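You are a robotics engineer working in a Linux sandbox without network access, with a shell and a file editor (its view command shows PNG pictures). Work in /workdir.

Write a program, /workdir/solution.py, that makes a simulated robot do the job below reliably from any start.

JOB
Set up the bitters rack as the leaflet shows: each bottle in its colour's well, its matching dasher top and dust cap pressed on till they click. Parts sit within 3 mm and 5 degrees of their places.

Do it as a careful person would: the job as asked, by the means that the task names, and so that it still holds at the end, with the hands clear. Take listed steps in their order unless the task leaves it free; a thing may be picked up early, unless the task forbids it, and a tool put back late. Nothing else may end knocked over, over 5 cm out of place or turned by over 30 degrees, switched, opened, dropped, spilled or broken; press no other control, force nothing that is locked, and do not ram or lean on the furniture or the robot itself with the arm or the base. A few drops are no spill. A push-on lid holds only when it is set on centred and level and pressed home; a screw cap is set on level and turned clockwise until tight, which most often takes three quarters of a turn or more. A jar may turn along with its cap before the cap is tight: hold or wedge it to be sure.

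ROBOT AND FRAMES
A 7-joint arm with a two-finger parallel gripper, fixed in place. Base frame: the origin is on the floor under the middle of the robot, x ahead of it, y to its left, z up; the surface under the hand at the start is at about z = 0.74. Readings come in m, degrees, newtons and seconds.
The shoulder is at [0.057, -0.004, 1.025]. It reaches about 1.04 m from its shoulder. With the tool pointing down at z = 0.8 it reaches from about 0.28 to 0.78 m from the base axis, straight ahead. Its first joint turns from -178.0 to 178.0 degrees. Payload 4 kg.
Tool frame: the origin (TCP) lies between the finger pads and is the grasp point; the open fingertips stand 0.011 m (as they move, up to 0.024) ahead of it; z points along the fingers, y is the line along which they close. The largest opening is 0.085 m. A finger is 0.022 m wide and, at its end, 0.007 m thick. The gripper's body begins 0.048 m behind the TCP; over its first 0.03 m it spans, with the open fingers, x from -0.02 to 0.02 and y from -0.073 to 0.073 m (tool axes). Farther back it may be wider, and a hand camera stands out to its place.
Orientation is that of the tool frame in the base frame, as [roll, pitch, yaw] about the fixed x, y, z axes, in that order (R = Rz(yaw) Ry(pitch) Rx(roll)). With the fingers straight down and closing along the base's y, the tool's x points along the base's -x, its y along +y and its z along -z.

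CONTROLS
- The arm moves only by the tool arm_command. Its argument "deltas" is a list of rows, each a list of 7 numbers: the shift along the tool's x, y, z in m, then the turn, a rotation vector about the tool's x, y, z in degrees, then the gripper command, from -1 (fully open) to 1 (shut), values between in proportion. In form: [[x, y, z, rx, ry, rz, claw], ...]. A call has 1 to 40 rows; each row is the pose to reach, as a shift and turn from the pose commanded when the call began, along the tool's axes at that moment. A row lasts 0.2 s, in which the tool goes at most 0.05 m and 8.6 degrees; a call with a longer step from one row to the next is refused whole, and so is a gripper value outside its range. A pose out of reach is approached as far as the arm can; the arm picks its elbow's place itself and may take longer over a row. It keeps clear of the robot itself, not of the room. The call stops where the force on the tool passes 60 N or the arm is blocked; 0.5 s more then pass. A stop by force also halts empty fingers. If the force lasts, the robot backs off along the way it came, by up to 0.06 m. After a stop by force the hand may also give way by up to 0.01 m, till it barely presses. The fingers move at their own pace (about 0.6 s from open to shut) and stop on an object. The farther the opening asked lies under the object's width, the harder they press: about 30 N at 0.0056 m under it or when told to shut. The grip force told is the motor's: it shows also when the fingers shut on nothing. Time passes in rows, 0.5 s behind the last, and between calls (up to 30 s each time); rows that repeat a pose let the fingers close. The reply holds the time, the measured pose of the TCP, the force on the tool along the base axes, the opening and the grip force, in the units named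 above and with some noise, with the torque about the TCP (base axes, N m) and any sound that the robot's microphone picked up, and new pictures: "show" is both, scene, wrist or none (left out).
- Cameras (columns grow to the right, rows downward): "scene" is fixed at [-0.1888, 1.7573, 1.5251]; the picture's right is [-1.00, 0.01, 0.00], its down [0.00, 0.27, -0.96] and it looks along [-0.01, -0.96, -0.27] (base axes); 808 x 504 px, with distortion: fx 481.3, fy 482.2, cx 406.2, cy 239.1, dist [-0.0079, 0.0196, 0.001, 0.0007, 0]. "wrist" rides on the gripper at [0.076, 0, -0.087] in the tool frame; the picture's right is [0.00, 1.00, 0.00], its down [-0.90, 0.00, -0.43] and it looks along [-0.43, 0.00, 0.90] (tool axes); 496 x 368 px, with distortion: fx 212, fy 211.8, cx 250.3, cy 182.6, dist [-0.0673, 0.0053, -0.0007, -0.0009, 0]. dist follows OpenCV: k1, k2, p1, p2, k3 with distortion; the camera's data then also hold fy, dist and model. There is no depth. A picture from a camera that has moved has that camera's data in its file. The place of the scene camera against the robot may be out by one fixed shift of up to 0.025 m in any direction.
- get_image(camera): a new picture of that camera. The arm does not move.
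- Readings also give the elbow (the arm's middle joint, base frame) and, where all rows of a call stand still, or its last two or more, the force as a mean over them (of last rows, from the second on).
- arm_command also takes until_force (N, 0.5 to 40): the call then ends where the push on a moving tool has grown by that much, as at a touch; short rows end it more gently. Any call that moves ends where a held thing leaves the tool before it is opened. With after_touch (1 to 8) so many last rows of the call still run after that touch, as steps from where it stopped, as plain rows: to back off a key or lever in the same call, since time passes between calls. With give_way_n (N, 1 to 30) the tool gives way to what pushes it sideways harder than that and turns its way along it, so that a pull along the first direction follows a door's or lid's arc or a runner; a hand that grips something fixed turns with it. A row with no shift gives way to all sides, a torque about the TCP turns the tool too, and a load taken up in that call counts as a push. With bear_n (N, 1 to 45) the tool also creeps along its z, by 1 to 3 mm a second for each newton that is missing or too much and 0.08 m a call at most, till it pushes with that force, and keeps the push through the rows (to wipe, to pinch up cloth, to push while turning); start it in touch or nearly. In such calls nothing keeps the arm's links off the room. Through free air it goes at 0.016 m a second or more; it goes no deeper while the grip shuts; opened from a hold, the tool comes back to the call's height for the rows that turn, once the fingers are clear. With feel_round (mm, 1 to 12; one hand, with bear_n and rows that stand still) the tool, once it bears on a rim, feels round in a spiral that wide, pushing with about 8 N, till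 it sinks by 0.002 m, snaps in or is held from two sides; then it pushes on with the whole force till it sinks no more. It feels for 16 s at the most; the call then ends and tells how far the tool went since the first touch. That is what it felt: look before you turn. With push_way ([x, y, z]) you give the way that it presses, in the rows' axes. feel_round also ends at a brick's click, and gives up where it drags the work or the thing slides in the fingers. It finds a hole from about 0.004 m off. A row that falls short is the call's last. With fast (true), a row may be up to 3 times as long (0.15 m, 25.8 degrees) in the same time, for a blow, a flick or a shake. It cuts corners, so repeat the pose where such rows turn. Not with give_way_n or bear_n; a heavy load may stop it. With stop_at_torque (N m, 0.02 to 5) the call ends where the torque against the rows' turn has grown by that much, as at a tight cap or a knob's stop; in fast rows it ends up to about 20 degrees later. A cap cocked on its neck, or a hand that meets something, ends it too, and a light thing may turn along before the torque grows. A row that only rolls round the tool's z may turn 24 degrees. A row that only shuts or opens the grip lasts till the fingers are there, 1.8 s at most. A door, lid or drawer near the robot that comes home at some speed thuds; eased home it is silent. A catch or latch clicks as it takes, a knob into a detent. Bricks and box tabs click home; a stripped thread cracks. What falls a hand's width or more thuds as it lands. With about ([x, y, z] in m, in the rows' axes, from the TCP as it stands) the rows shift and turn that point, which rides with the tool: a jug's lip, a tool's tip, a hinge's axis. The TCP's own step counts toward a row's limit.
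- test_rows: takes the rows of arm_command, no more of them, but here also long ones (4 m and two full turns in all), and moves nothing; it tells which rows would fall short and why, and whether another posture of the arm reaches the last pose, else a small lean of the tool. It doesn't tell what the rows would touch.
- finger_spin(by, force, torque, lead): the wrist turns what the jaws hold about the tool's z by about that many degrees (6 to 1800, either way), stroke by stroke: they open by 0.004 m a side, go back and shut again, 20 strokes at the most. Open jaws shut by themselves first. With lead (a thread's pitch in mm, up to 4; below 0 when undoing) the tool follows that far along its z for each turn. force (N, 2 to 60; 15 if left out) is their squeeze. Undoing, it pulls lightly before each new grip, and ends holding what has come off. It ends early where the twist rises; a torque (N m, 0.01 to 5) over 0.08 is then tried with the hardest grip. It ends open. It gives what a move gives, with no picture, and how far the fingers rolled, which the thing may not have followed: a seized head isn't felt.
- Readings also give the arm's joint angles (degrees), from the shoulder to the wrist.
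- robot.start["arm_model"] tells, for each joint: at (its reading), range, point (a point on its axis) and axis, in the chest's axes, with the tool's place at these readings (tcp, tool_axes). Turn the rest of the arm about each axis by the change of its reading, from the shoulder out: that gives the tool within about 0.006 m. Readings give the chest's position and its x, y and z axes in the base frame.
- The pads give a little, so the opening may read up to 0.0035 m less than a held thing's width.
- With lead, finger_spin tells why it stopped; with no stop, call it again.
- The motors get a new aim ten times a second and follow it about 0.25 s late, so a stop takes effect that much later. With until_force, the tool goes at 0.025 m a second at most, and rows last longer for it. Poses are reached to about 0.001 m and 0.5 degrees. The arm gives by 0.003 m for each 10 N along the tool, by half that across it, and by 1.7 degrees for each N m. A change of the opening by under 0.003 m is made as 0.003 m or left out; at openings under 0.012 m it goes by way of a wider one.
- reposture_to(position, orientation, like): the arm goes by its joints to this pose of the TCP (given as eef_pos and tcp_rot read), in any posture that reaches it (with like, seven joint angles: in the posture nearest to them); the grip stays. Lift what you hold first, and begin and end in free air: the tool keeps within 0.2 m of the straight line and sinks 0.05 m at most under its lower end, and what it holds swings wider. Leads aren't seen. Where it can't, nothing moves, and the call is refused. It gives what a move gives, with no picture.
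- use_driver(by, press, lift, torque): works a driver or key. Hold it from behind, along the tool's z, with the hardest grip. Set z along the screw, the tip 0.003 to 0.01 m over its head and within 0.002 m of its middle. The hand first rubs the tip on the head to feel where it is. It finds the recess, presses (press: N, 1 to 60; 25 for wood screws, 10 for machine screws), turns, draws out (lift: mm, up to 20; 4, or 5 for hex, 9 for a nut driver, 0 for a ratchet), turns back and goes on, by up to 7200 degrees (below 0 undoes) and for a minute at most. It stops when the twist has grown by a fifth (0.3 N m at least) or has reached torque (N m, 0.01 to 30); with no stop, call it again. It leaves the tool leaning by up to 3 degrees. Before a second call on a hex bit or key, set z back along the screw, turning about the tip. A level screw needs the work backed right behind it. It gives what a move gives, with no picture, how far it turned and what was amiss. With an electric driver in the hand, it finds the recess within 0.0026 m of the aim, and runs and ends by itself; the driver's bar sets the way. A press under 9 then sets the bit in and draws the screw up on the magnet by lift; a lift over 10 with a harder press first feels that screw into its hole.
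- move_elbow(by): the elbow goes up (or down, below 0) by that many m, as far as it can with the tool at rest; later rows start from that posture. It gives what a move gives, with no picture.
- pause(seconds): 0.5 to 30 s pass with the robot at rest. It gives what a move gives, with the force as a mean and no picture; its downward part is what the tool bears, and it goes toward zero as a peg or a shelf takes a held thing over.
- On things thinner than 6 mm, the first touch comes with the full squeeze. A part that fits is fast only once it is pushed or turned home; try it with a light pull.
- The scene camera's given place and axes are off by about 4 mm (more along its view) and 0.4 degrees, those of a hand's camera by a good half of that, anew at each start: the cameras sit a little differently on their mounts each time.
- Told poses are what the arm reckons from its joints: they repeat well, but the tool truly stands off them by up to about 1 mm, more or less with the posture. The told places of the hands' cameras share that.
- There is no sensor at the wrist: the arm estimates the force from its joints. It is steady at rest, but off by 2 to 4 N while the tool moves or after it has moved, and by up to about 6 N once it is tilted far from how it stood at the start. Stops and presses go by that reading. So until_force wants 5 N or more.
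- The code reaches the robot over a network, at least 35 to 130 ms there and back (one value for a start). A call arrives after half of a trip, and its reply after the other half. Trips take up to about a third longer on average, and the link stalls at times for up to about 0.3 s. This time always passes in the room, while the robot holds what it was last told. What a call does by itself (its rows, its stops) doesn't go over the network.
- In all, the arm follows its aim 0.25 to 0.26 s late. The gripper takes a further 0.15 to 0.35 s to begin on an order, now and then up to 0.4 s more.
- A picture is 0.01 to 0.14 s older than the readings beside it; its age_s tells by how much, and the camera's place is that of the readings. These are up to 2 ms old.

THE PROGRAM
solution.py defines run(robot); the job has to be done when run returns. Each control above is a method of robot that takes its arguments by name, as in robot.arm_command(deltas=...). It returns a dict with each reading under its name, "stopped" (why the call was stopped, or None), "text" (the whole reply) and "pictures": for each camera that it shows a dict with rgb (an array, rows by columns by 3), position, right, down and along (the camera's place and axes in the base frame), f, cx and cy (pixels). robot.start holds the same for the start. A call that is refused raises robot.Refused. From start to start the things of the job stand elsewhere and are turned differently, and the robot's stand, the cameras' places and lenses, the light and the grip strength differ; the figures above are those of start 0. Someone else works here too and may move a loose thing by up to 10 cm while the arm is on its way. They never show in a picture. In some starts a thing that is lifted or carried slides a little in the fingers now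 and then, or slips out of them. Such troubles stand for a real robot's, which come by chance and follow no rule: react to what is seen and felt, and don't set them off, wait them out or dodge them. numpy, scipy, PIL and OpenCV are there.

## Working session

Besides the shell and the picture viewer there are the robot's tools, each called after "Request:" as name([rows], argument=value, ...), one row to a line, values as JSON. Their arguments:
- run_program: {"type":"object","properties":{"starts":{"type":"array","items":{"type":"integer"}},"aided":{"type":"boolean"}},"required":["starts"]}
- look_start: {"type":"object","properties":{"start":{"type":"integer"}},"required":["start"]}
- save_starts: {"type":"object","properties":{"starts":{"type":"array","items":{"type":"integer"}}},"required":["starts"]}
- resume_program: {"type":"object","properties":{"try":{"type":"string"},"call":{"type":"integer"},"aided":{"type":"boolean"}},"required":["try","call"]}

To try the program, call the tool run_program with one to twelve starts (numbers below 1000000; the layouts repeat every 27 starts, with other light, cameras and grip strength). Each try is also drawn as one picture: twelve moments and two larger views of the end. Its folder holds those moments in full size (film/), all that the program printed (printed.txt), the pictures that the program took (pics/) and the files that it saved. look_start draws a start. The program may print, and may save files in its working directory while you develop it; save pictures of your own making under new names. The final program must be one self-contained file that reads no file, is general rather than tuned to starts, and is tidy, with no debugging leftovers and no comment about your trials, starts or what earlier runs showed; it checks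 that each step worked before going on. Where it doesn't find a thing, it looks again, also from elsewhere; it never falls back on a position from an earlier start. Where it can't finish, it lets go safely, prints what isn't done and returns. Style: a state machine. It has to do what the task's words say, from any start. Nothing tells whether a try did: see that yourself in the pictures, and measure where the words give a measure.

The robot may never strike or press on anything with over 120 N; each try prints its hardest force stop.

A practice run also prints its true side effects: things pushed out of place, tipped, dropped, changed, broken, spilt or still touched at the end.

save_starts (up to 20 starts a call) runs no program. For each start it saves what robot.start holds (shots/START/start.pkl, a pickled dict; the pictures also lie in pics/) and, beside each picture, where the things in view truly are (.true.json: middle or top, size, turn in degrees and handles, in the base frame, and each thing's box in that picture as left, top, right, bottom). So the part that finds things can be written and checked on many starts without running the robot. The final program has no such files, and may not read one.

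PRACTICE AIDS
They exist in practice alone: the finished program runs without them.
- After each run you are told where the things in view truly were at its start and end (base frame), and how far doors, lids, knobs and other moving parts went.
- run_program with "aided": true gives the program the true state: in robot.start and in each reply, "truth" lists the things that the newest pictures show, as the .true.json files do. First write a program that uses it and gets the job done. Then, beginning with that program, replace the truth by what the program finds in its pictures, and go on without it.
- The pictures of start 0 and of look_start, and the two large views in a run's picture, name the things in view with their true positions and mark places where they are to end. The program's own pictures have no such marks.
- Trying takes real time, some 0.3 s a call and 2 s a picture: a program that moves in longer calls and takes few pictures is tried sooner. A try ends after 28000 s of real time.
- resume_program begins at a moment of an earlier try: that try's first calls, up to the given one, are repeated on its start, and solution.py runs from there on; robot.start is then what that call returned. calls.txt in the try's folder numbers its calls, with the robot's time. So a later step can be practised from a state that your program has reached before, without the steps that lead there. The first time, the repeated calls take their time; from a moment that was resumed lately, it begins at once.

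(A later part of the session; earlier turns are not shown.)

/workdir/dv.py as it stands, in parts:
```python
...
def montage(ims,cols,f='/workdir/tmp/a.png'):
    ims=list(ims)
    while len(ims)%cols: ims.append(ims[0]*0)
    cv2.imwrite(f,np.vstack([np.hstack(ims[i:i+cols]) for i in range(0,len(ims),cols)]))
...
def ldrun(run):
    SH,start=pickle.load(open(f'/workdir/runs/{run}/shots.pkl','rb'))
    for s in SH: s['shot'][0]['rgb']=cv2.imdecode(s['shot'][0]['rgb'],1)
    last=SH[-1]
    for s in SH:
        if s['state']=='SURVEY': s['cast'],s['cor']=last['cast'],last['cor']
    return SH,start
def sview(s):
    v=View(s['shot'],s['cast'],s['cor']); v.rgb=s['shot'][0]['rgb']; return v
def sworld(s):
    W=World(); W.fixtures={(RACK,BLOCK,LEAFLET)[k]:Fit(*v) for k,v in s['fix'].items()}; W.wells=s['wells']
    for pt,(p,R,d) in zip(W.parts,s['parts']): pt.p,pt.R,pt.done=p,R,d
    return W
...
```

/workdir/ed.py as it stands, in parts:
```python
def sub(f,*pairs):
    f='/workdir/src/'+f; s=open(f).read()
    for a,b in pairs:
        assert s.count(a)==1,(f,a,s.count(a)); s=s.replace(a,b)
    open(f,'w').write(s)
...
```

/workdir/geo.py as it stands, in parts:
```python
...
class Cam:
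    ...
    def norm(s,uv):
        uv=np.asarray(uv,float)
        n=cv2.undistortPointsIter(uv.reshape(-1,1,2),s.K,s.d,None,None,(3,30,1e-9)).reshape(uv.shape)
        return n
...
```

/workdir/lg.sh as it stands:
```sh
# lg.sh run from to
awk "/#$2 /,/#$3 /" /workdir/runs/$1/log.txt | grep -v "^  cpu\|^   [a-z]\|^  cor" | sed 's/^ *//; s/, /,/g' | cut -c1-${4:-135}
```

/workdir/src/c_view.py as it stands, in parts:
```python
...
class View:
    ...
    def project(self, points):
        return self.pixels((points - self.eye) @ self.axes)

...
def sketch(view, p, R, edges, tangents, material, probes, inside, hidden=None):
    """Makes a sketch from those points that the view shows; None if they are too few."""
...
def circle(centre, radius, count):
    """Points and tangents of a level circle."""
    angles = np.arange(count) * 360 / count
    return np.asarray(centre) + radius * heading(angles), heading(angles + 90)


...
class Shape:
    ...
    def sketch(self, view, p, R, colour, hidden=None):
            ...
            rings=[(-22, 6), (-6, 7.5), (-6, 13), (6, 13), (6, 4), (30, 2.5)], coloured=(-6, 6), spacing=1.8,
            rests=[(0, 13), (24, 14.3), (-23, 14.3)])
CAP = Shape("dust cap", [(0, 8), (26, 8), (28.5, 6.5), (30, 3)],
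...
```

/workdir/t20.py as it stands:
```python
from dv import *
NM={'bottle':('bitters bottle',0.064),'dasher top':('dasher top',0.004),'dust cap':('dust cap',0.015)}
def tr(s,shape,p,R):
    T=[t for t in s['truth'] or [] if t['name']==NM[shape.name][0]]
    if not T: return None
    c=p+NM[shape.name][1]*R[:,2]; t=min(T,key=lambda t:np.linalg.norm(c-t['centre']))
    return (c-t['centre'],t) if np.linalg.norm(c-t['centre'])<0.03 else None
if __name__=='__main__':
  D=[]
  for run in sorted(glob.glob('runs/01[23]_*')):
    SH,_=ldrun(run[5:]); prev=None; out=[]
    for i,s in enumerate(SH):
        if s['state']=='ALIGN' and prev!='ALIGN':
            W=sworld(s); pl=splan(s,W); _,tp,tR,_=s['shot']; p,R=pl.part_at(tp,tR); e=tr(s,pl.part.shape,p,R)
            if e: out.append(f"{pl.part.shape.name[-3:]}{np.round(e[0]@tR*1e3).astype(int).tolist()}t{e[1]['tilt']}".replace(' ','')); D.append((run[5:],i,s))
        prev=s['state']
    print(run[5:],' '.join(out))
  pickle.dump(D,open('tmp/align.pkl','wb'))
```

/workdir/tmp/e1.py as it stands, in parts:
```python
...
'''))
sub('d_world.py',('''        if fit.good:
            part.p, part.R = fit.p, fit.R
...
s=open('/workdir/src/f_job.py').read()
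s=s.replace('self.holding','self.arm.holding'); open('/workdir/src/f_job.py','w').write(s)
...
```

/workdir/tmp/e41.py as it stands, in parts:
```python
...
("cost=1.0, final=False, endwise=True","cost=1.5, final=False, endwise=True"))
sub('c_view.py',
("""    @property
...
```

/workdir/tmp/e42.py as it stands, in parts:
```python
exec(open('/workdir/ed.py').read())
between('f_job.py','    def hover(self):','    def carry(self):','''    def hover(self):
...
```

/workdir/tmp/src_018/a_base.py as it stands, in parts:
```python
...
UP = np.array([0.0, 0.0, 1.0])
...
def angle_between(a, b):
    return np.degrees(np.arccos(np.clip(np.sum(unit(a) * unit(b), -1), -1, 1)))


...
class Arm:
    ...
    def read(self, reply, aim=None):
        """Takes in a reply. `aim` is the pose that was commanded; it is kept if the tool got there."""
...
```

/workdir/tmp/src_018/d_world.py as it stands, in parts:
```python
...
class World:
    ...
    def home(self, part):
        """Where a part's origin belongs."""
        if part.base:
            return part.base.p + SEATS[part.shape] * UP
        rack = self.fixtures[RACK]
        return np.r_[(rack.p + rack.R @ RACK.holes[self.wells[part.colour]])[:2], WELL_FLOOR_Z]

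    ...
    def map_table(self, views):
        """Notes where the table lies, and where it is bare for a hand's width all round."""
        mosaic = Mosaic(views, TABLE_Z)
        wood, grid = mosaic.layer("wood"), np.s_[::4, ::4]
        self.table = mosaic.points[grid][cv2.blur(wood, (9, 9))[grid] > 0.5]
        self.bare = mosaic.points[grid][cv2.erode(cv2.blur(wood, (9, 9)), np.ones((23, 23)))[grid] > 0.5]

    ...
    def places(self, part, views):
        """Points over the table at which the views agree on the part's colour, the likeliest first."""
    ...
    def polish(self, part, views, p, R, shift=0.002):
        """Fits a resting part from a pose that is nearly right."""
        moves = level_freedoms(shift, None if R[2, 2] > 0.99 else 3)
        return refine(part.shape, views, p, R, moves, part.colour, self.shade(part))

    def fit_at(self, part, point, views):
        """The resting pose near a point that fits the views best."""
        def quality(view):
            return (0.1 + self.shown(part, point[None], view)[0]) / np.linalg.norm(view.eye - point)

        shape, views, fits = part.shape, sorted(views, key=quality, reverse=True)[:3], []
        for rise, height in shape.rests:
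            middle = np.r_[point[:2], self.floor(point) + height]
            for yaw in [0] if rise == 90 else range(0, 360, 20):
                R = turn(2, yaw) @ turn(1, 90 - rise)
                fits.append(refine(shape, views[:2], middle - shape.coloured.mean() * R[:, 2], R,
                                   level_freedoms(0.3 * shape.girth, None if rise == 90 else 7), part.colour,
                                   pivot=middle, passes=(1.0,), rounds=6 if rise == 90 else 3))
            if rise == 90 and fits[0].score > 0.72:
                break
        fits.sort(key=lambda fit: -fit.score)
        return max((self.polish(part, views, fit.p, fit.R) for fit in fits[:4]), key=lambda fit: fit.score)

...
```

```bash
cd /workdir; grep -n "plan " runs/023_start12/log.txt | head -14 | cut -c1-110; sh lg.sh 023_start12 122 150 150
```

```text
55:  plan green bottle cost 0.2 beta 0 w 0.0236 open 0.048 spot None
112:  plan purple bottle cost 0.2 beta 0 w 0.0236 open 0.048 spot None
159:  plan orange bottle cost 0.2 beta 0 w 0.0236 open 0.048 spot None
209:  plan yellow bottle cost 1.4 beta 30 w 0.0236 open 0.048 spot None
267:  plan green bottle cost 0.6 beta 0 w 0.0236 open 0.048 spot None
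314:  plan yellow bottle cost 1.4 beta 30 w 0.0236 open 0.048 spot None
398:  plan orange bottle cost 2.8 beta -40 w 0.0236 open 0.048 spot None
410:  plan yellow bottle cost 2.3 beta -30 w 0.0236 open 0.048 spot None
562:  plan orange bottle cost 2.6 beta -30 w 0.0236 open 0.048 spot None
574:  plan yellow bottle cost 2.1 beta -20 w 0.0236 open 0.048 spot None
660:  plan yellow bottle cost 1.5 beta -20 w 0.0236 open 0.048 spot None
743:  plan orange bottle cost 2.8 beta -40 w 0.0236 open 0.048 spot None
798:  plan yellow bottle cost 1.5 beta -20 w 0.0236 open 0.048 spot None
847:  plan orange dasher top cost 0.7 beta 60 w 0.026 open 0.050 spot None
#122 t237.4 p[0.681,-0.0032,0.9134] w0.0473 F[1.1,-0.1,-1.2] q[-1,49,-1,56,0,75,0]  
#123 t238.2 p[0.6809,-0.0032,0.9131] w0.0473 F[1.3,0.0,-1.1] q[-1,49,-1,56,0,75,0]  
shot 31
fit bottle d[0.8,-0.3,0.0] a0.0 e0.52 m0.29 err[0.9,-0.2,0.0] tilt 0.0/0
CHOOSE 
plan yellow bottle cost 1.4 beta 30 w 0.0236 open 0.048 spot None
APPROACH yellow bottle
#124 t241.9 p[0.6804,-0.0035,0.9779] w0.0473 F[1.5,1.1,-0.1] q[-1,47,0,48,0,85,0]  
#125 t243.7 p[0.7705,0.0923,1.0146] w0.0473 F[0.4,0.9,-0.3] q[3,54,-1,28,-9,86,20]  
#126 t245.5 p[0.8453,0.1924,0.9808] w0.0473 F[0.4,-0.8,-0.8] q[7,61,0,26,-19,70,41]  
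#127 t246.6 p[0.8452,0.192,0.9804] w0.0473 F[-0.5,-0.5,-1.7] q[7,61,0,26,-19,70,41]  
#128 t247.4 p[0.8452,0.192,0.9803] w0.0473 F[-0.7,-0.6,-1.7] q[7,61,0,26,-19,70,41]  
shot 32
observe True d[-2.0,-1.7,0.0] a0.0 err[-0.4,-0.0,0.0] tilt 0.0/0
#129 t249.9 p[0.8429,0.1907,0.9106] w0.0473 F[-0.7,-2.0,-0.1] q[6,61,-2,38,-19,58,45]  
#130 t250.6 p[0.843,0.1907,0.9099] w0.0473 F[-0.6,-2.1,0.3] q[6,61,-2,38,-19,58,45]  
shot 33
observe True d[1.2,-0.1,0.0] a0.0 err[0.7,-0.1,0.0] tilt 0.0/0
GRASP yellow bottle
#131 t252.5 p[0.8442,0.1909,0.901] w0.0473 F[0.4,-1.3,0.9] q[6,62,-2,39,-19,57,46]  
#132 t254.7 p[0.8443,0.1903,0.8703] w0.0473 F[1.7,-0.1,0.0] q[6,63,-3,41,-20,53,47]  
#133 t256.1 p[0.8442,0.1904,0.8704] w0.0244 F[1.6,0.5,-0.2] q[6,63,-3,41,-20,53,47]  
CARRY yellow bottle
#134 t257.2 p[0.8441,0.1905,0.9105] w0.0244 F[0.8,-1.5,-2.2] q[6,61,-2,38,-19,58,45]  
#135 t259.5 p[0.8012,0.1853,1.0869] w0.0244 F[1.2,-0.5,-3.2] q[6,52,-2,26,-17,79,38]  
#136 t261.9 p[0.6766,-0.0814,1.0869] w0.0244 F[0.7,-1.4,-2.0] q[-21,33,-1,62,-28,74,70]  
#137 t262.9 p[0.6769,-0.0813,1.0865] w0.0244 F[0.7,-1.0,-2.1] q[-21,33,-1,61,-28,74,70]  
ALIGN yellow bottle
#138 t265.3 p[0.6806,-0.0762,0.9512] w0.0239 F[1.1,4.4,25.0] q[-23,38,-4,79,-33,53,83]  
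#139 t266.0 p[0.6806,-0.0761,0.9511] w0.0239 F[1.2,4.5,24.6] q[-23,38,-4,79,-33,53,83]  
shot 34
fit bottle d[-1.4,-2.2,0.2] a1.2 e0.56 m0.00 err[2.0,1.0,-2.0] tilt 1.3/2
fit bottle d[-7.7,-7.6,5.2] a5.2 e0.60 m0.00 err[-0.7,-1.6,2.9] tilt 3.9/2
grip True err[2.6,2.0,-2.2] tilt 1.6/2
fit tray d[-0.5,-1.4,0.0] a0.0 e0.56 m0.79 
#140 t268.1 p[0.681,-0.0766,0.9505] w0.0239 F[0.7,-0.4,0.9] q[-23,38,-4,79,-32,53,83] STOP:3: the arm was blocked; the command {'stops so far': 1}
#141 t268.9 p[0.6811,-0.0773,0.9505] w0.0239 F[1.0,0.8,0.2] q[-24,38,-5,79,-33,53,83]  {'stops so far': 1}
shot 35
fit bottle d[-0.5,-1.5,1.0] a0.7 e0.54 m0.00 err[1.9,0.5,-1.8] tilt 1.3/1
fit bottle d[-5.8,-5.5,6.5] a4.1 e0.58 m0.00 err[-0.4,-1.1,3.7] tilt 2.4/1
grip True err[2.1,1.1,-2.7] tilt 1.8/1
fit tray d[-0.3,-0.0,0.0] a0.0 e0.56 m0.78 
#142 t270.5 p[0.6794,-0.0792,0.9506] w0.0239 F[-0.8,5.9,25.3] q[-24,38,-4,78,-32,54,83]  {'stops so far': 1}
#143 t271.2 p[0.6795,-0.079,0.9504] w0.0239 F[-0.7,6.1,24.6] q[-24,38,-4,78,-32,54,83]  {'stops so far': 1}
shot 36
fit bottle d[0.5,0.5,4.2] a0.0 e0.60 m0.00 err[1.9,0.6,1.4] tilt 1.5/1
fit bottle d[0.5,0.5,4.4] a0.1 e0.60 m0.00 err[1.8,0.6,1.5] tilt 1.5/1
grip True err[1.5,0.3,-2.0] tilt 1.5/1
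fit tray d[-0.1,0.5,0.0] a0.0 e0.55 m0.78 
INSERT yellow bottle
#144 t273.0 p[0.6777,-0.0783,0.9313] w0.0237 F[-0.7,1.8,-4.3] q[-24,40,-6,80,-32,52,85] STOP:4: the force on the tool passed its {'stops so far': '2,t
#145 t276.4 p[0.681,-0.0819,0.8981] w0.0237 F[0.4,-0.7,-0.1] q[-26,42,-7,82,-33,47,88] STOP:13: the force on the tool changed b {'stops so far': '2,th
#146 t277.4 p[0.6802,-0.0816,0.9179] w0.0237 F[1.7,-2.5,-2.3] q[-25,41,-7,80,-32,50,86]  {'stops so far': '2,the hardest at 62 N'}
#147 t278.3 p[0.6743,-0.0834,0.9174] w0.0237 F[1.5,-0.7,-2.9] q[-24,40,-6,80,-31,51,84]  {'stops so far': '2,the hardest at 62 N'}
#148 t280.5 p[0.6741,-0.0845,0.8996] w0.0237 F[-0.9,-1.5,0.0] q[-25,42,-6,81,-31,49,86] STOP:8: the force on the tool changed by {'stops so far': '2,t
#149 t281.5 p[0.6736,-0.0839,0.9166] w0.0237 F[0.4,-1.5,-2.1] q[-24,40,-6,80,-31,50,84]  {'stops so far': '2,the hardest at 62 N'}
#150 t282.4 p[0.6768,-0.0805,0.9171] w0.0237 F[-0.2,-0.2,-2.4] q[-24,40,-6,80,-30,50,83]  {'stops so far': '2,the hardest at 62 N'}
```

```bash
cd /workdir; cat > sh_raw.py <<'EOF'
from dv import *
ims=[]; C={}
for a in sys.argv[1:]:
    run,i=a.split(':'); SH=C.get(run) or ldrun(run)[0]; C[run]=SH; s=SH[int(i)]; v=sview(s); W=sworld(s)
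    im=np.ascontiguousarray(((v.rgb[...,::-1]/255)**0.7*255).astype(np.uint8))
    for pt in W.parts:
        if pt.p is not None:
            k=pt.shape.sketch(v,pt.p,pt.R,pt.colour)
            if k is not None:
                for u in v.project(k.edges[::2]@pt.R.T+pt.p): cv2.circle(im,tuple(np.int32(u*16)),8,(255,255,0),-1,cv2.LINE_AA,4)
    cv2.putText(im,a+' '+s['state'],(3,12),0,.45,(255,255,255)); ims.append(im)
montage(ims,2)
EOF
python3 sh_raw.py 023_start12:31 023_start12:34 023_start12:28 023_start12:25; sed -n 255,268p runs/023_start12/log.txt | cut -c1-100
```

```text
   purple dust cap [0.567, -0.264, 0.762] [0.0, 0.0, 1.0]
   yellow bottle [0.85, 0.197, 0.74] [0.0, 0.0, 1.0]
   yellow dasher top [0.722, -0.232, 0.754] [0.09, 0.91, 0.41]
   yellow dust cap [0.569, -0.409, 0.762] [0.0, 0.0, 1.0]
   green bottle [0.547, 0.314, 0.74] [0.0, 0.0, 1.0]
   green dasher top [0.416, -0.379, 0.753] [-0.47, 0.88, 0.0]
   green dust cap [0.568, -0.362, 0.762] [0.0, 0.0, 1.0]
   orange bottle [0.713, -0.108, 0.803] [-1.0, 0.06, 0.0]
   orange dasher top [0.705, -0.334, 0.754] [0.04, 0.91, 0.41]
   orange dust cap [0.569, -0.313, 0.762] [0.0, 0.0, 1.0]
  cpu 0.7
CHOOSE 
  plan green bottle cost 0.6 beta 0 w 0.0236 open 0.048 spot None
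  cpu 4.4
```

View /workdir/tmp/a.png

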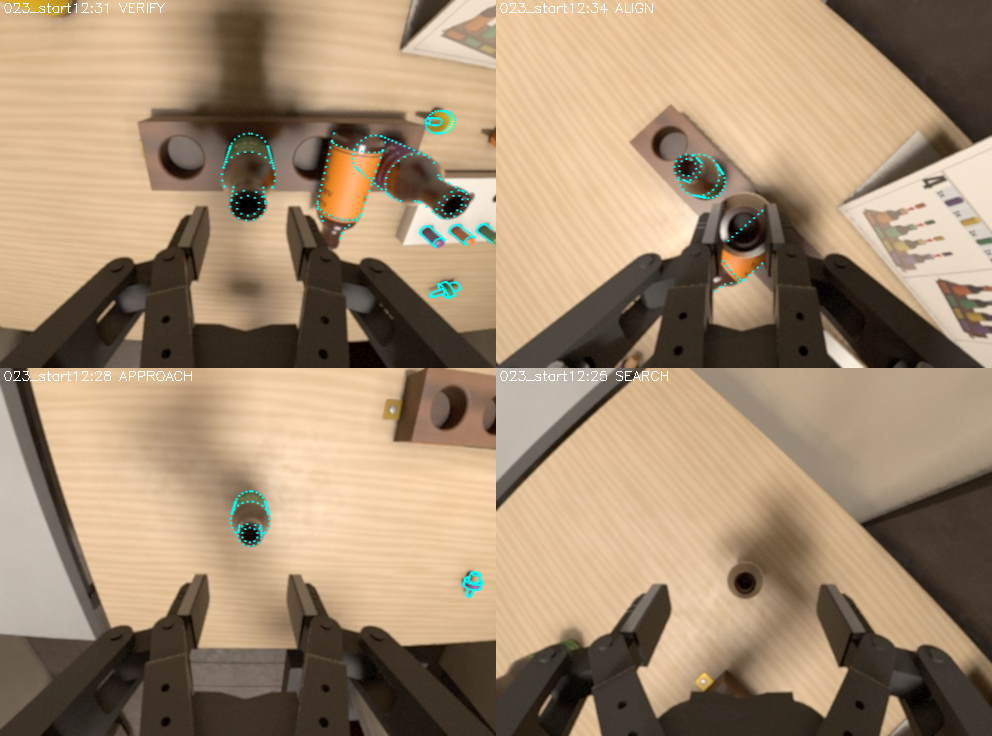

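```bash
cd /workdir; awk '/#251 /,0' runs/023_start22/log.txt | grep "^[A-Z]\|plan\|LOSE\|dust cap [\[N]\|shot\|observe" | grep -v "^CHOOSE\|orange dust cap \[\|^RECOVER" | sed 's/^ *//; s/, /,/g; s/ dust cap//' | cut -c1-70 | tr '\n' '|' | cut -c1-6000
```

```text
LOSE purple [0.68,-0.202,0.973]|SEARCH |shot 51|purple [0.68,-0.202,0.89] [0.0,0.0,1.0]|yellow [0.651,-0.495,0.762] [0.0,0.0,1.0]|green [0.636,-0.451,0.762] [0.0,0.0,1.0]|plan orange cost 0.6 beta 0 w 0.016 open 0.040 spot None|APPROACH orange|shot 52|observe True d[-1.4,0.9,0.0] a0.0 err[-0.7,-0.6,0.0] tilt 0.0/0|shot 53|observe True d[-0.0,-0.5,0.0] a0.0 err[-0.7,-1.1,0.0] tilt 0.0/0|GRASP orange|CARRY orange|SEARCH |shot 54|purple [0.68,-0.202,0.89] [0.0,0.0,1.0]|yellow [0.651,-0.495,0.762] [0.0,0.0,1.0]|green [0.636,-0.451,0.762] [0.0,0.0,1.0]|plan green cost 0.9 beta 10 w 0.016 open 0.040 spot None|APPROACH green|shot 55|observe True d[-1.1,2.3,0.0] a0.0 err[0.6,-0.1,0.0] tilt 0.0/0|shot 56|observe True d[-0.3,0.9,0.0] a0.0 err[0.3,0.8,0.0] tilt 0.0/0|GRASP green|CARRY green|LOSE green [0.668,-0.058,0.98]|SEARCH |shot 57|purple [0.68,-0.202,0.89] [0.0,0.0,1.0]|yellow [0.651,-0.495,0.762] [0.0,0.0,1.0]|green [0.683,-0.05,0.89] [0.0,0.0,1.0]|plan purple cost 0.0 beta 0 w 0.016 open 0.040 spot None|APPROACH purple|shot 58|observe True d[-0.2,1.2,0.0] a0.0 err[-1.3,0.1,-1.0] tilt 0.0/0|LOSE green [0.683,-0.05,0.89]|SEARCH |shot 59|shot 60|shot 61|purple [0.68,-0.201,0.89] [0.0,0.0,1.0]|yellow [0.651,-0.495,0.762] [0.0,0.0,1.0]|green [0.672,-0.061,0.89] [0.0,0.0,1.0]|plan green cost 0.0 beta 0 w 0.016 open 0.040 spot None|APPROACH green|shot 62|observe False d[0.0,0.0,0.0] a0.0 err[-8.7,140.4,-1.0] tilt 0.0/0|LOSE green [0.672,-0.061,0.89]|SEARCH |shot 63|purple [0.68,-0.201,0.89] [0.0,0.0,1.0]|yellow [0.651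,-0.495,0.762] [0.0,0.0,1.0]|green [0.685,-0.048,0.89] [0.0,0.0,1.0]|plan yellow cost 1.1 beta 20 w 0.016 open 0.040 spot None|APPROACH yellow|shot 64|observe True d[-1.5,1.1,0.0] a0.0 err[0.1,0.6,0.0] tilt 0.0/0|shot 65|observe True d[0.0,0.0,0.0] a0.0 err[0.2,0.7,0.0] tilt 0.0/0|GRASP yellow|CARRY yellow|LOSE yellow [0.663,-0.11,0.98]|SEARCH |shot 66|purple [0.68,-0.201,0.89] [0.0,0.0,1.0]|yellow [0.686,-0.126,0.89] [0.0,0.0,1.0]|green [0.685,-0.048,0.89] [0.0,0.0,1.0]|plan yellow cost 0.0 beta 0 w 0.016 open 0.040 spot None|APPROACH yellow|shot 67|observe True d[4.6,1.4,0.0] a0.0 err[9.2,76.7,-1.0] tilt 0.0/0|LOSE green [0.685,-0.048,0.89]|SEARCH |shot 68|shot 69|shot 70|purple [0.68,-0.201,0.89] [0.0,0.0,1.0]|yellow [0.69,-0.124,0.89] [0.0,0.0,1.0]|green [0.672,-0.061,0.89] [0.0,0.0,1.0]|plan orange cost 0.6 beta 0 w 0.016 open 0.040 spot None|APPROACH orange|shot 71|observe True d[0.0,0.0,0.0] a0.0 err[-0.5,-0.5,0.0] tilt 0.0/0|shot 72|observe True d[-0.5,0.0,0.0] a0.0 err[-1.1,-0.5,0.0] tilt 0.0/0|GRASP orange|CARRY orange|ALIGN orange|shot 73|INSERT orange|RELEASE orange|PRESS orange|VERIFY orange|shot 74|plan purple cost 0.0 beta 0 w 0.016 open 0.040 spot None|APPROACH purple|shot 75|observe True d[0.0,-0.3,0.0] a0.0 err[-1.3,-0.2,-1.0] tilt 0.0/0|LOSE green [0.672,-0.061,0.89]|SEARCH |shot 76|shot 77|shot 78|purple [0.68,-0.201,0.89] [0.0,0.0,1.0]|yellow [0.69,-0.124,0.89] [0.0,0.0,1.0]|green [0.673,-0.047,0.89] [0.0,0.0,1.0]|plan green cost 0.0 beta 0 w 0.016 open 0.040 spot None|APPROACH green|shot 79|observe True d[1.1,2.6,0.0] a0.0 err[-6.9,-64.2,0.0] tilt 0.0/0|shot 80|observe True d[0.3,-0.0,0.0] a0.0 err[-6.6,-64.2,0.0] tilt 0.0/0|GRASP green|LOSE green [0.674,-0.044,0.924]|SEARCH |shot 81|LOSE yellow [0.69,-0.124,0.89]|shot 82|shot 83|purple [0.68,-0.201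,0.89] [0.0,0.0,1.0]|yellow [0.666,0.075,0.748] [1.0,-0.03,0.0]|green [0.672,-0.06,0.89] [0.0,0.0,1.0]|plan purple cost 0.0 beta 0 w 0.016 open 0.040 spot None|APPROACH purple|shot 84|observe True d[-0.2,0.2,0.0] a0.0 err[-1.5,-0.0,-1.0] tilt 0.0/0|LOSE green [0.672,-0.06,0.89]|SEARCH |shot 85|shot 86|shot 87|purple [0.68,-0.201,0.89] [0.0,0.0,1.0]|yellow [0.666,0.075,0.748] [1.0,-0.03,0.0]|green [0.672,-0.061,0.89] [0.0,0.0,1.0]|plan green cost 0.0 beta 0 w 0.016 open 0.040 spot None|APPROACH green|shot 88|observe True d[11.9,14.1,0.0] a0.0 err[2.7,-66.8,0.0] tilt 0.0/0|plan purple cost 0.0 beta 0 w 0.016 open 0.040 spot None|APPROACH purple|shot 89|observe True d[0.2,-0.0,0.0] a0.0 err[-1.3,-0.1,-1.0] tilt 0.0/0|LOSE green [0.684,-0.047,0.89]|SEARCH |shot 90|shot 91|shot 92|purple [0.68,-0.201,0.89] [0.0,0.0,1.0]|yellow [0.666,0.075,0.748] [1.0,-0.03,0.0]|green [0.672,-0.06,0.89] [0.0,0.0,1.0]|plan green cost 0.0 beta 0 w 0.016 open 0.040 spot None|APPROACH green|shot 93|observe True d[15.2,8.1,0.0] a0.0 err[6.5,-71.9,0.0] tilt 0.0/0|plan purple cost 0.0 beta 0 w 0.016 open 0.040 spot None|APPROACH purple|shot 94|observe True d[-0.3,-0.0,0.0] a0.0 err[-1.6,-0.1,-1.0] tilt 0.0/0|LOSE green [0.688,-0.052,0.89]|SEARCH |shot 95|shot 96|shot 97|purple [0.679,-0.201,0.89] [0.0,0.0,1.0]|yellow [0.666,0.075,0.748] [1.0,-0.03,0.0]|green [0.674,-0.061,0.89] [0.0,0.0,1.0]|plan green cost 0.0 beta 0 w 0.016 open 0.040 spot None|APPROACH green|shot 98|observe False d[0.0,0.0,0.0] a0.0 err[-7.0,-80.7,0.0] tilt 0.0/0|LOSE green [0.674,-0.061,0.89]|SEARCH |shot 99|purple [0.679,-0.201,0.89] [0.0,0.0,1.0]|yellow [0.666,0.075,0.748] [1.0,-0.03,0.0]|green [0.684,-0.047,0.89] [0.0,0.0,1.0]|plan purple cost 0.0 beta 0 w 0.016 open 0.040 spot None|APPROACH purple|shot 100|observe True d[0.4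,-0.1,0.0] a0.0 err[-1.2,-0.2,-1.0] tilt 0.0/0|LOSE green [0.684,-0.047,0.89]|SEARCH |shot 101|shot 102|shot 103|purple [0.68,-0.201,0.89] [0.0,0.0,1.0]|yellow [0.666,0.075,0.748] [1.0,-0.03,0.0]|green [0.672,-0.06,0.89] [0.0,0.0,1.0]|plan green cost 0.0 beta 0 w 0.016 open 0.040 spot None|APPROACH green|shot 104|observe True d[17.0,8.1,0.0] a0.0 err[7.9,-72.3,0.0] tilt 0.0/0|plan purple cost 0.0 beta 0 w 0.016 open 0.040 spot None|APPROACH purple|shot 105|observe True d[0.0,0.2,0.0] a0.0 err[-1.2,0.0,-1.0] tilt 0.0/0|LOSE green [0.689,-0.052,0.89]|SEARCH |shot 106|shot 107|shot 108|purple [0.68,-0.201,0.89] [0.0,0.0,1.0]|yellow [0.666,0.075,0.748] [1.0,-0.03,0.0]|green [0.673,-0.061,0.89] [0.0,0.0,1.0]|plan green cost 0.0 beta 0 w 0.016 open 0.040 spot None|APPROACH green|shot 109|observe False d[0.0,0.0,0.0] a0.0 err[-7.9,-81.3,0.0] tilt 0.0/0|LOSE gr
```

```bash
cd /workdir; awk '/#185 /,/#275 /' runs/023_start1/log.txt | grep "^[A-Z]\|plan\|LOSE\|green dasher top [\[N]\|shot\|observe" | grep -v "^CHOOSE\|^RECOVER" | sed 's/^ *//; s/, /,/g; s/ dasher top//' | cut -c1-70 | tr '\n' '|' | cut -c1-3000; echo; grep -o "CARRY>RECOVER@[0-9]*; lose [a-z]* [a-z]*" runs/01[378]_*/printed.txt runs/02[02]_*/printed.txt | awk '{print $NF}' | sort | uniq -c; ls -d runs/01[378]_* runs/02[02]_* | wc -l
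```

```text
LOSE green [0.448,-0.2,0.988]|SEARCH |shot 42|shot 43|shot 44|shot 45|shot 46|shot 47|shot 48|shot 49|shot 50|green [0.305,-0.225,0.754] [0.47,-0.78,0.41]|plan green cost 0.7 beta 70 w 0.026 open 0.050 spot None|APPROACH green|shot 51|observe True d[0.7,-0.7,0.0] a129.1 err[-2.3,3.6,-10.1] tilt 66.0/0|plan orange cost 0.0 beta 70 w 0.026 open 0.050 spot None|APPROACH orange|shot 52|observe True d[-0.1,0.4,0.0] a0.0 err[0.2,0.3,-1.0] tilt 0.0/0|shot 53|observe True d[0.2,-0.2,0.0] a0.0 err[0.4,0.1,-1.0] tilt 0.0/0|PRESS orange|VERIFY orange|shot 54|plan purple cost 1.2 beta 90 w 0.026 open 0.050 spot None|APPROACH purple|shot 55|observe True d[0.1,-0.5,0.0] a0.3 err[-0.6,-0.8,0.0] tilt 90.0/90|shot 56|observe True d[0.7,-0.2,0.0] a1.8 err[0.2,-1.0,0.0] tilt 90.0/90|GRASP purple|CARRY purple|ALIGN purple|shot 57|INSERT purple|RELEASE purple|PRESS purple|VERIFY purple|shot 58|plan green cost 1.4 beta 70 w 0.026 open 0.050 spot None|APPROACH green|shot 59|observe True d[0.5,-2.6,0.0] a21.3 err[-2.5,-0.3,-10.1] tilt 66.0/0|plan green cost 0.9 beta 70 w 0.026 open 0.050 spot None|APPROACH green|shot 60|observe True d[-0.0,1.1,0.0] a17.7 err[-2.7,-0.4,-10.1] tilt 66.0/0|plan green cost 0.9 beta 70 w 0.026 open 0.050 spot None|APPROACH green|shot 61|observe True d[1.1,0.1,0.0] a33.6 err[-0.9,-2.5,-10.1] tilt 66.0/0|plan green cost 0.8 beta 70 w 0.026 open 0.050 spot None|APPROACH green|shot 62|observe True d[-0.4,2.7,0.0] a34.1 err[0.7,-1.1,-10.1] tilt 66.0/0|plan green cost 0.8 beta 70 w 0.026 open 0.050 spot None|APPROACH green|shot 63|observe True d[0.7,-1.2,0.0] a122.5 err[1.2,4.8,-10.1] tilt 66.0/0|plan green cost 1.0 beta 70 w 0.026 open 0.050 spot None|APPROACH green|shot 64|observe True d[-2.0,-2.6,0.0] a22.1 err[0.7,2.3,-10.1] tilt 66.0/0|plan purple dust cap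 cost 0.4 beta 0 w 0.016 open 0.040 spot None|APPROACH purple dust cap|

      6 bottle
      5 dasher
      1 dust
45
```

```bash
cd /workdir; python3 - <<'EOF'
exec(open('/workdir/ed.py').read())
sub('c_view.py',("rests=[(0, 13), (24, 14.3), (-23, 14.3)])","rests=[(0, 13), (24, 14.3), (-23, 14.3), (90, 22)])"),
("            if rise == 90 and fits[0].score > 0.72:","XX") ) if 0 else None
sub('c_view.py',("rests=[(0, 13), (24, 14.3), (-23, 14.3)])","rests=[(0, 13), (90, 22), (24, 14.3), (-23, 14.3)])"))
sub('d_world.py',("if rise == 90 and fits[0].score > 0.72:","if len(fits) == 1 and fits[0].score > 0.72:"))
EOF
cat > t33.py <<'EOF'
from t20 import *
out=[]
for run in sys.argv[1:]:
    SH,_=ldrun(run); base=sworld(SH[-1]); base.map_table([sview(x) for x in SH if x['state']=='SURVEY'])
    for i,s in enumerate(SH):
        if s['state']!='SEARCH' or (run=='023_start22' and i>87): continue
        W=sworld(s); W.table,W.bare=base.table,base.bare; v=sview(s)
        for pt in W.parts:
            if pt.p is None:
                fits=[('',W.fit_at(pt,q,[v])) for q in W.places(pt,[v])]
                if pt.base and pt.base.done: fits.append(('H',W.polish(pt,[v],W.home(pt),np.eye(3))))
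                for h,f in fits:
                    if f.good:
                        e=tr(s,pt.shape,f.p,f.R); ok=e is not None and np.linalg.norm(e[0])<0.012
                        out.append((pt.shape.name[-3:],ok,h,round(f.score,2),f"{run[9:]}:{i} {pt.colour[:3]} e{f.edges:.2f} m{f.material:.2f} r{np.linalg.norm(f.p-v.eye):.2f}"+(f" off{np.linalg.norm(f.p-W.home(pt))*1e3:.0f}" if h else '')+(f" t{angle_between(f.R[:,2],UP):.0f}/{e[1]['tilt']}" if ok else f" {f.p.round(2)}")))
for o in sorted(out): print(*o)
EOF
(python3 t33.py 023_start22 023_start1 023_start14 > tmp/o1.txt & python3 t33.py 023_start4 023_start9 023_start12 > tmp/o2.txt; wait); sort tmp/o1.txt tmp/o2.txt
```

```text
cap False H 0.49 22:78 gre e0.35 m0.47 r0.28 off10 [ 0.68 -0.04  0.89]
cap False H 0.49 22:87 gre e0.35 m0.47 r0.28 off11 [ 0.68 -0.04  0.89]
cap False H 0.54 22:60 gre e0.38 m0.54 r0.28 off10 [ 0.67 -0.06  0.89]
cap False H 0.54 22:63 gre e0.45 m0.32 r0.18 off8 [ 0.69 -0.05  0.89]
cap False H 0.54 22:69 gre e0.38 m0.53 r0.28 off10 [ 0.67 -0.06  0.89]
cap False H 0.55 22:66 yel e0.46 m0.30 r0.20 off6 [ 0.69 -0.13  0.89]
cap False H 0.55 22:77 gre e0.38 m0.54 r0.29 off11 [ 0.67 -0.06  0.89]
cap False H 0.56 22:86 gre e0.40 m0.54 r0.29 off10 [ 0.67 -0.06  0.89]
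cap False H 0.57 22:57 gre e0.49 m0.25 r0.20 off6 [ 0.68 -0.05  0.89]
cap False H 0.57 22:83 gre e0.41 m0.53 r0.28 off10 [ 0.67 -0.06  0.89]
cap True  0.62 12:109 ora e0.43 m0.61 r0.31 t90/90
cap True  0.66 12:103 yel e0.45 m0.70 r0.31 t0/0
cap True  0.67 9:66 ora e0.52 m0.53 r0.31 t0/0
cap True  0.7 22:54 ora e0.49 m0.69 r0.31 t0/0
cap True  0.74 12:106 gre e0.49 m0.83 r0.31 t0/0
cap True  0.8 14:59 pur e0.55 m0.84 r0.30 t90/90
cap True  0.82 14:62 gre e0.56 m0.88 r0.30 t90/90
cap True H 0.79 14:69 yel e0.62 m0.57 r0.19 off1 t0/0
cap True H 0.8 1:71 ora e0.63 m0.56 r0.19 off1 t0/0
cap True H 0.81 9:60 yel e0.65 m0.54 r0.18 off2 t0/0
cap True H 0.82 4:72 yel e0.67 m0.52 r0.19 off0 t0/0
cap True H 0.84 9:63 gre e0.66 m0.60 r0.19 off1 t0/0
cap True H 0.91 22:51 pur e0.70 m0.71 r0.19 off1 t0/0
tle False  0.49 9:21 ora e0.28 m0.68 r0.42 [0.61 0.13 0.76]
tle False  0.5 9:24 ora e0.30 m0.67 r0.49 [0.65 0.04 0.8 ]
tle False  0.51 9:20 ora e0.38 m0.43 r0.49 [0.62 0.2  0.8 ]
tle False  0.51 9:24 ora e0.31 m0.67 r0.53 [0.66 0.07 0.77]
tle False  0.52 9:23 ora e0.33 m0.62 r0.43 [0.68 0.11 0.78]
tle False  0.53 9:18 ora e0.36 m0.57 r0.38 [0.68 0.11 0.78]
tle False  0.53 9:21 ora e0.43 m0.34 r0.39 [0.64 0.15 0.8 ]
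tle False  0.57 9:19 ora e0.36 m0.67 r0.38 [0.67 0.13 0.78]
tle False  0.59 9:22 ora e0.39 m0.67 r0.37 [0.67 0.12 0.78]
tle True  0.72 12:14 gre e0.58 m0.47 r0.42 t0/0
tle True  0.75 14:22 gre e0.61 m0.48 r0.41 t0/0
tle True  0.76 14:23 gre e0.64 m0.40 r0.41 t0/0
tle True  0.76 14:28 pur e0.59 m0.56 r0.41 t0/0
tle True  0.77 12:15 gre e0.61 m0.52 r0.42 t0/0
tle True  0.79 22:17 ora e0.60 m0.65 r0.39 t0/0
tle True  0.81 14:27 pur e0.61 m0.64 r0.41 t0/0
tle True  0.81 1:25 yel e0.56 m0.85 r0.38 t90/90
tle True  0.82 12:22 ora e0.62 m0.70 r0.36 t90/90
tle True  0.85 9:23 ora e0.59 m0.87 r0.46 t0/0
tle True  0.86 12:26 yel e0.58 m0.93 r0.45 t0/0
tle True  0.87 12:27 yel e0.59 m0.91 r0.45 t0/0
tle True  0.88 9:21 ora e0.61 m0.89 r0.46 t0/0
top False  0.49 12:74 ora e0.37 m0.39 r0.48 [0.46 0.31 0.75]
top False  0.57 12:81 pur e0.31 m0.86 r0.35 [ 0.76 -0.11  0.75]
top False  0.59 12:81 pur e0.33 m0.87 r0.35 [ 0.74 -0.08  0.75]
top True  0.55 1:36 pur e0.36 m0.65 r0.28 t90/90
top True  0.59 1:45 gre e0.38 m0.70 r0.43 t0/0
top True  0.6 4:43 gre e0.36 m0.83 r0.33 t66/66
top True  0.61 1:43 gre e0.41 m0.67 r0.39 t0/0
top True  0.61 1:46 gre e0.40 m0.70 r0.42 t0/0
top True  0.64 9:53 gre e0.40 m0.81 r0.34 t66/66
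top True  0.66 14:52 yel e0.42 m0.80 r0.38 t66/73
top True  0.68 12:88 yel e0.43 m0.83 r0.34 t66/66
top True  0.68 1:33 yel e0.45 m0.77 r0.36 t0/0
top True  0.68 22:40 yel e0.43 m0.83 r0.38 t66/66
top True  0.69 4:52 yel e0.44 m0.85 r0.37 t66/66
top True  0.7 9:50 pur e0.49 m0.70 r0.50 t90/90
top True  0.71 4:45 yel e0.48 m0.76 r0.31 t66/66
top True  0.74 4:32 ora e0.49 m0.82 r0.27 t66/66
top True  0.78 4:29 pur e0.58 m0.67 r0.43 t90/90
top True H 0.71 9:40 ora e0.62 m0.28 r0.19 off1 t0/0
top True H 0.74 12:81 pur e0.51 m0.78 r0.20 off1 t0/0
top True H 0.76 1:39 ora e0.54 m0.73 r0.18 off1 t0/0
```

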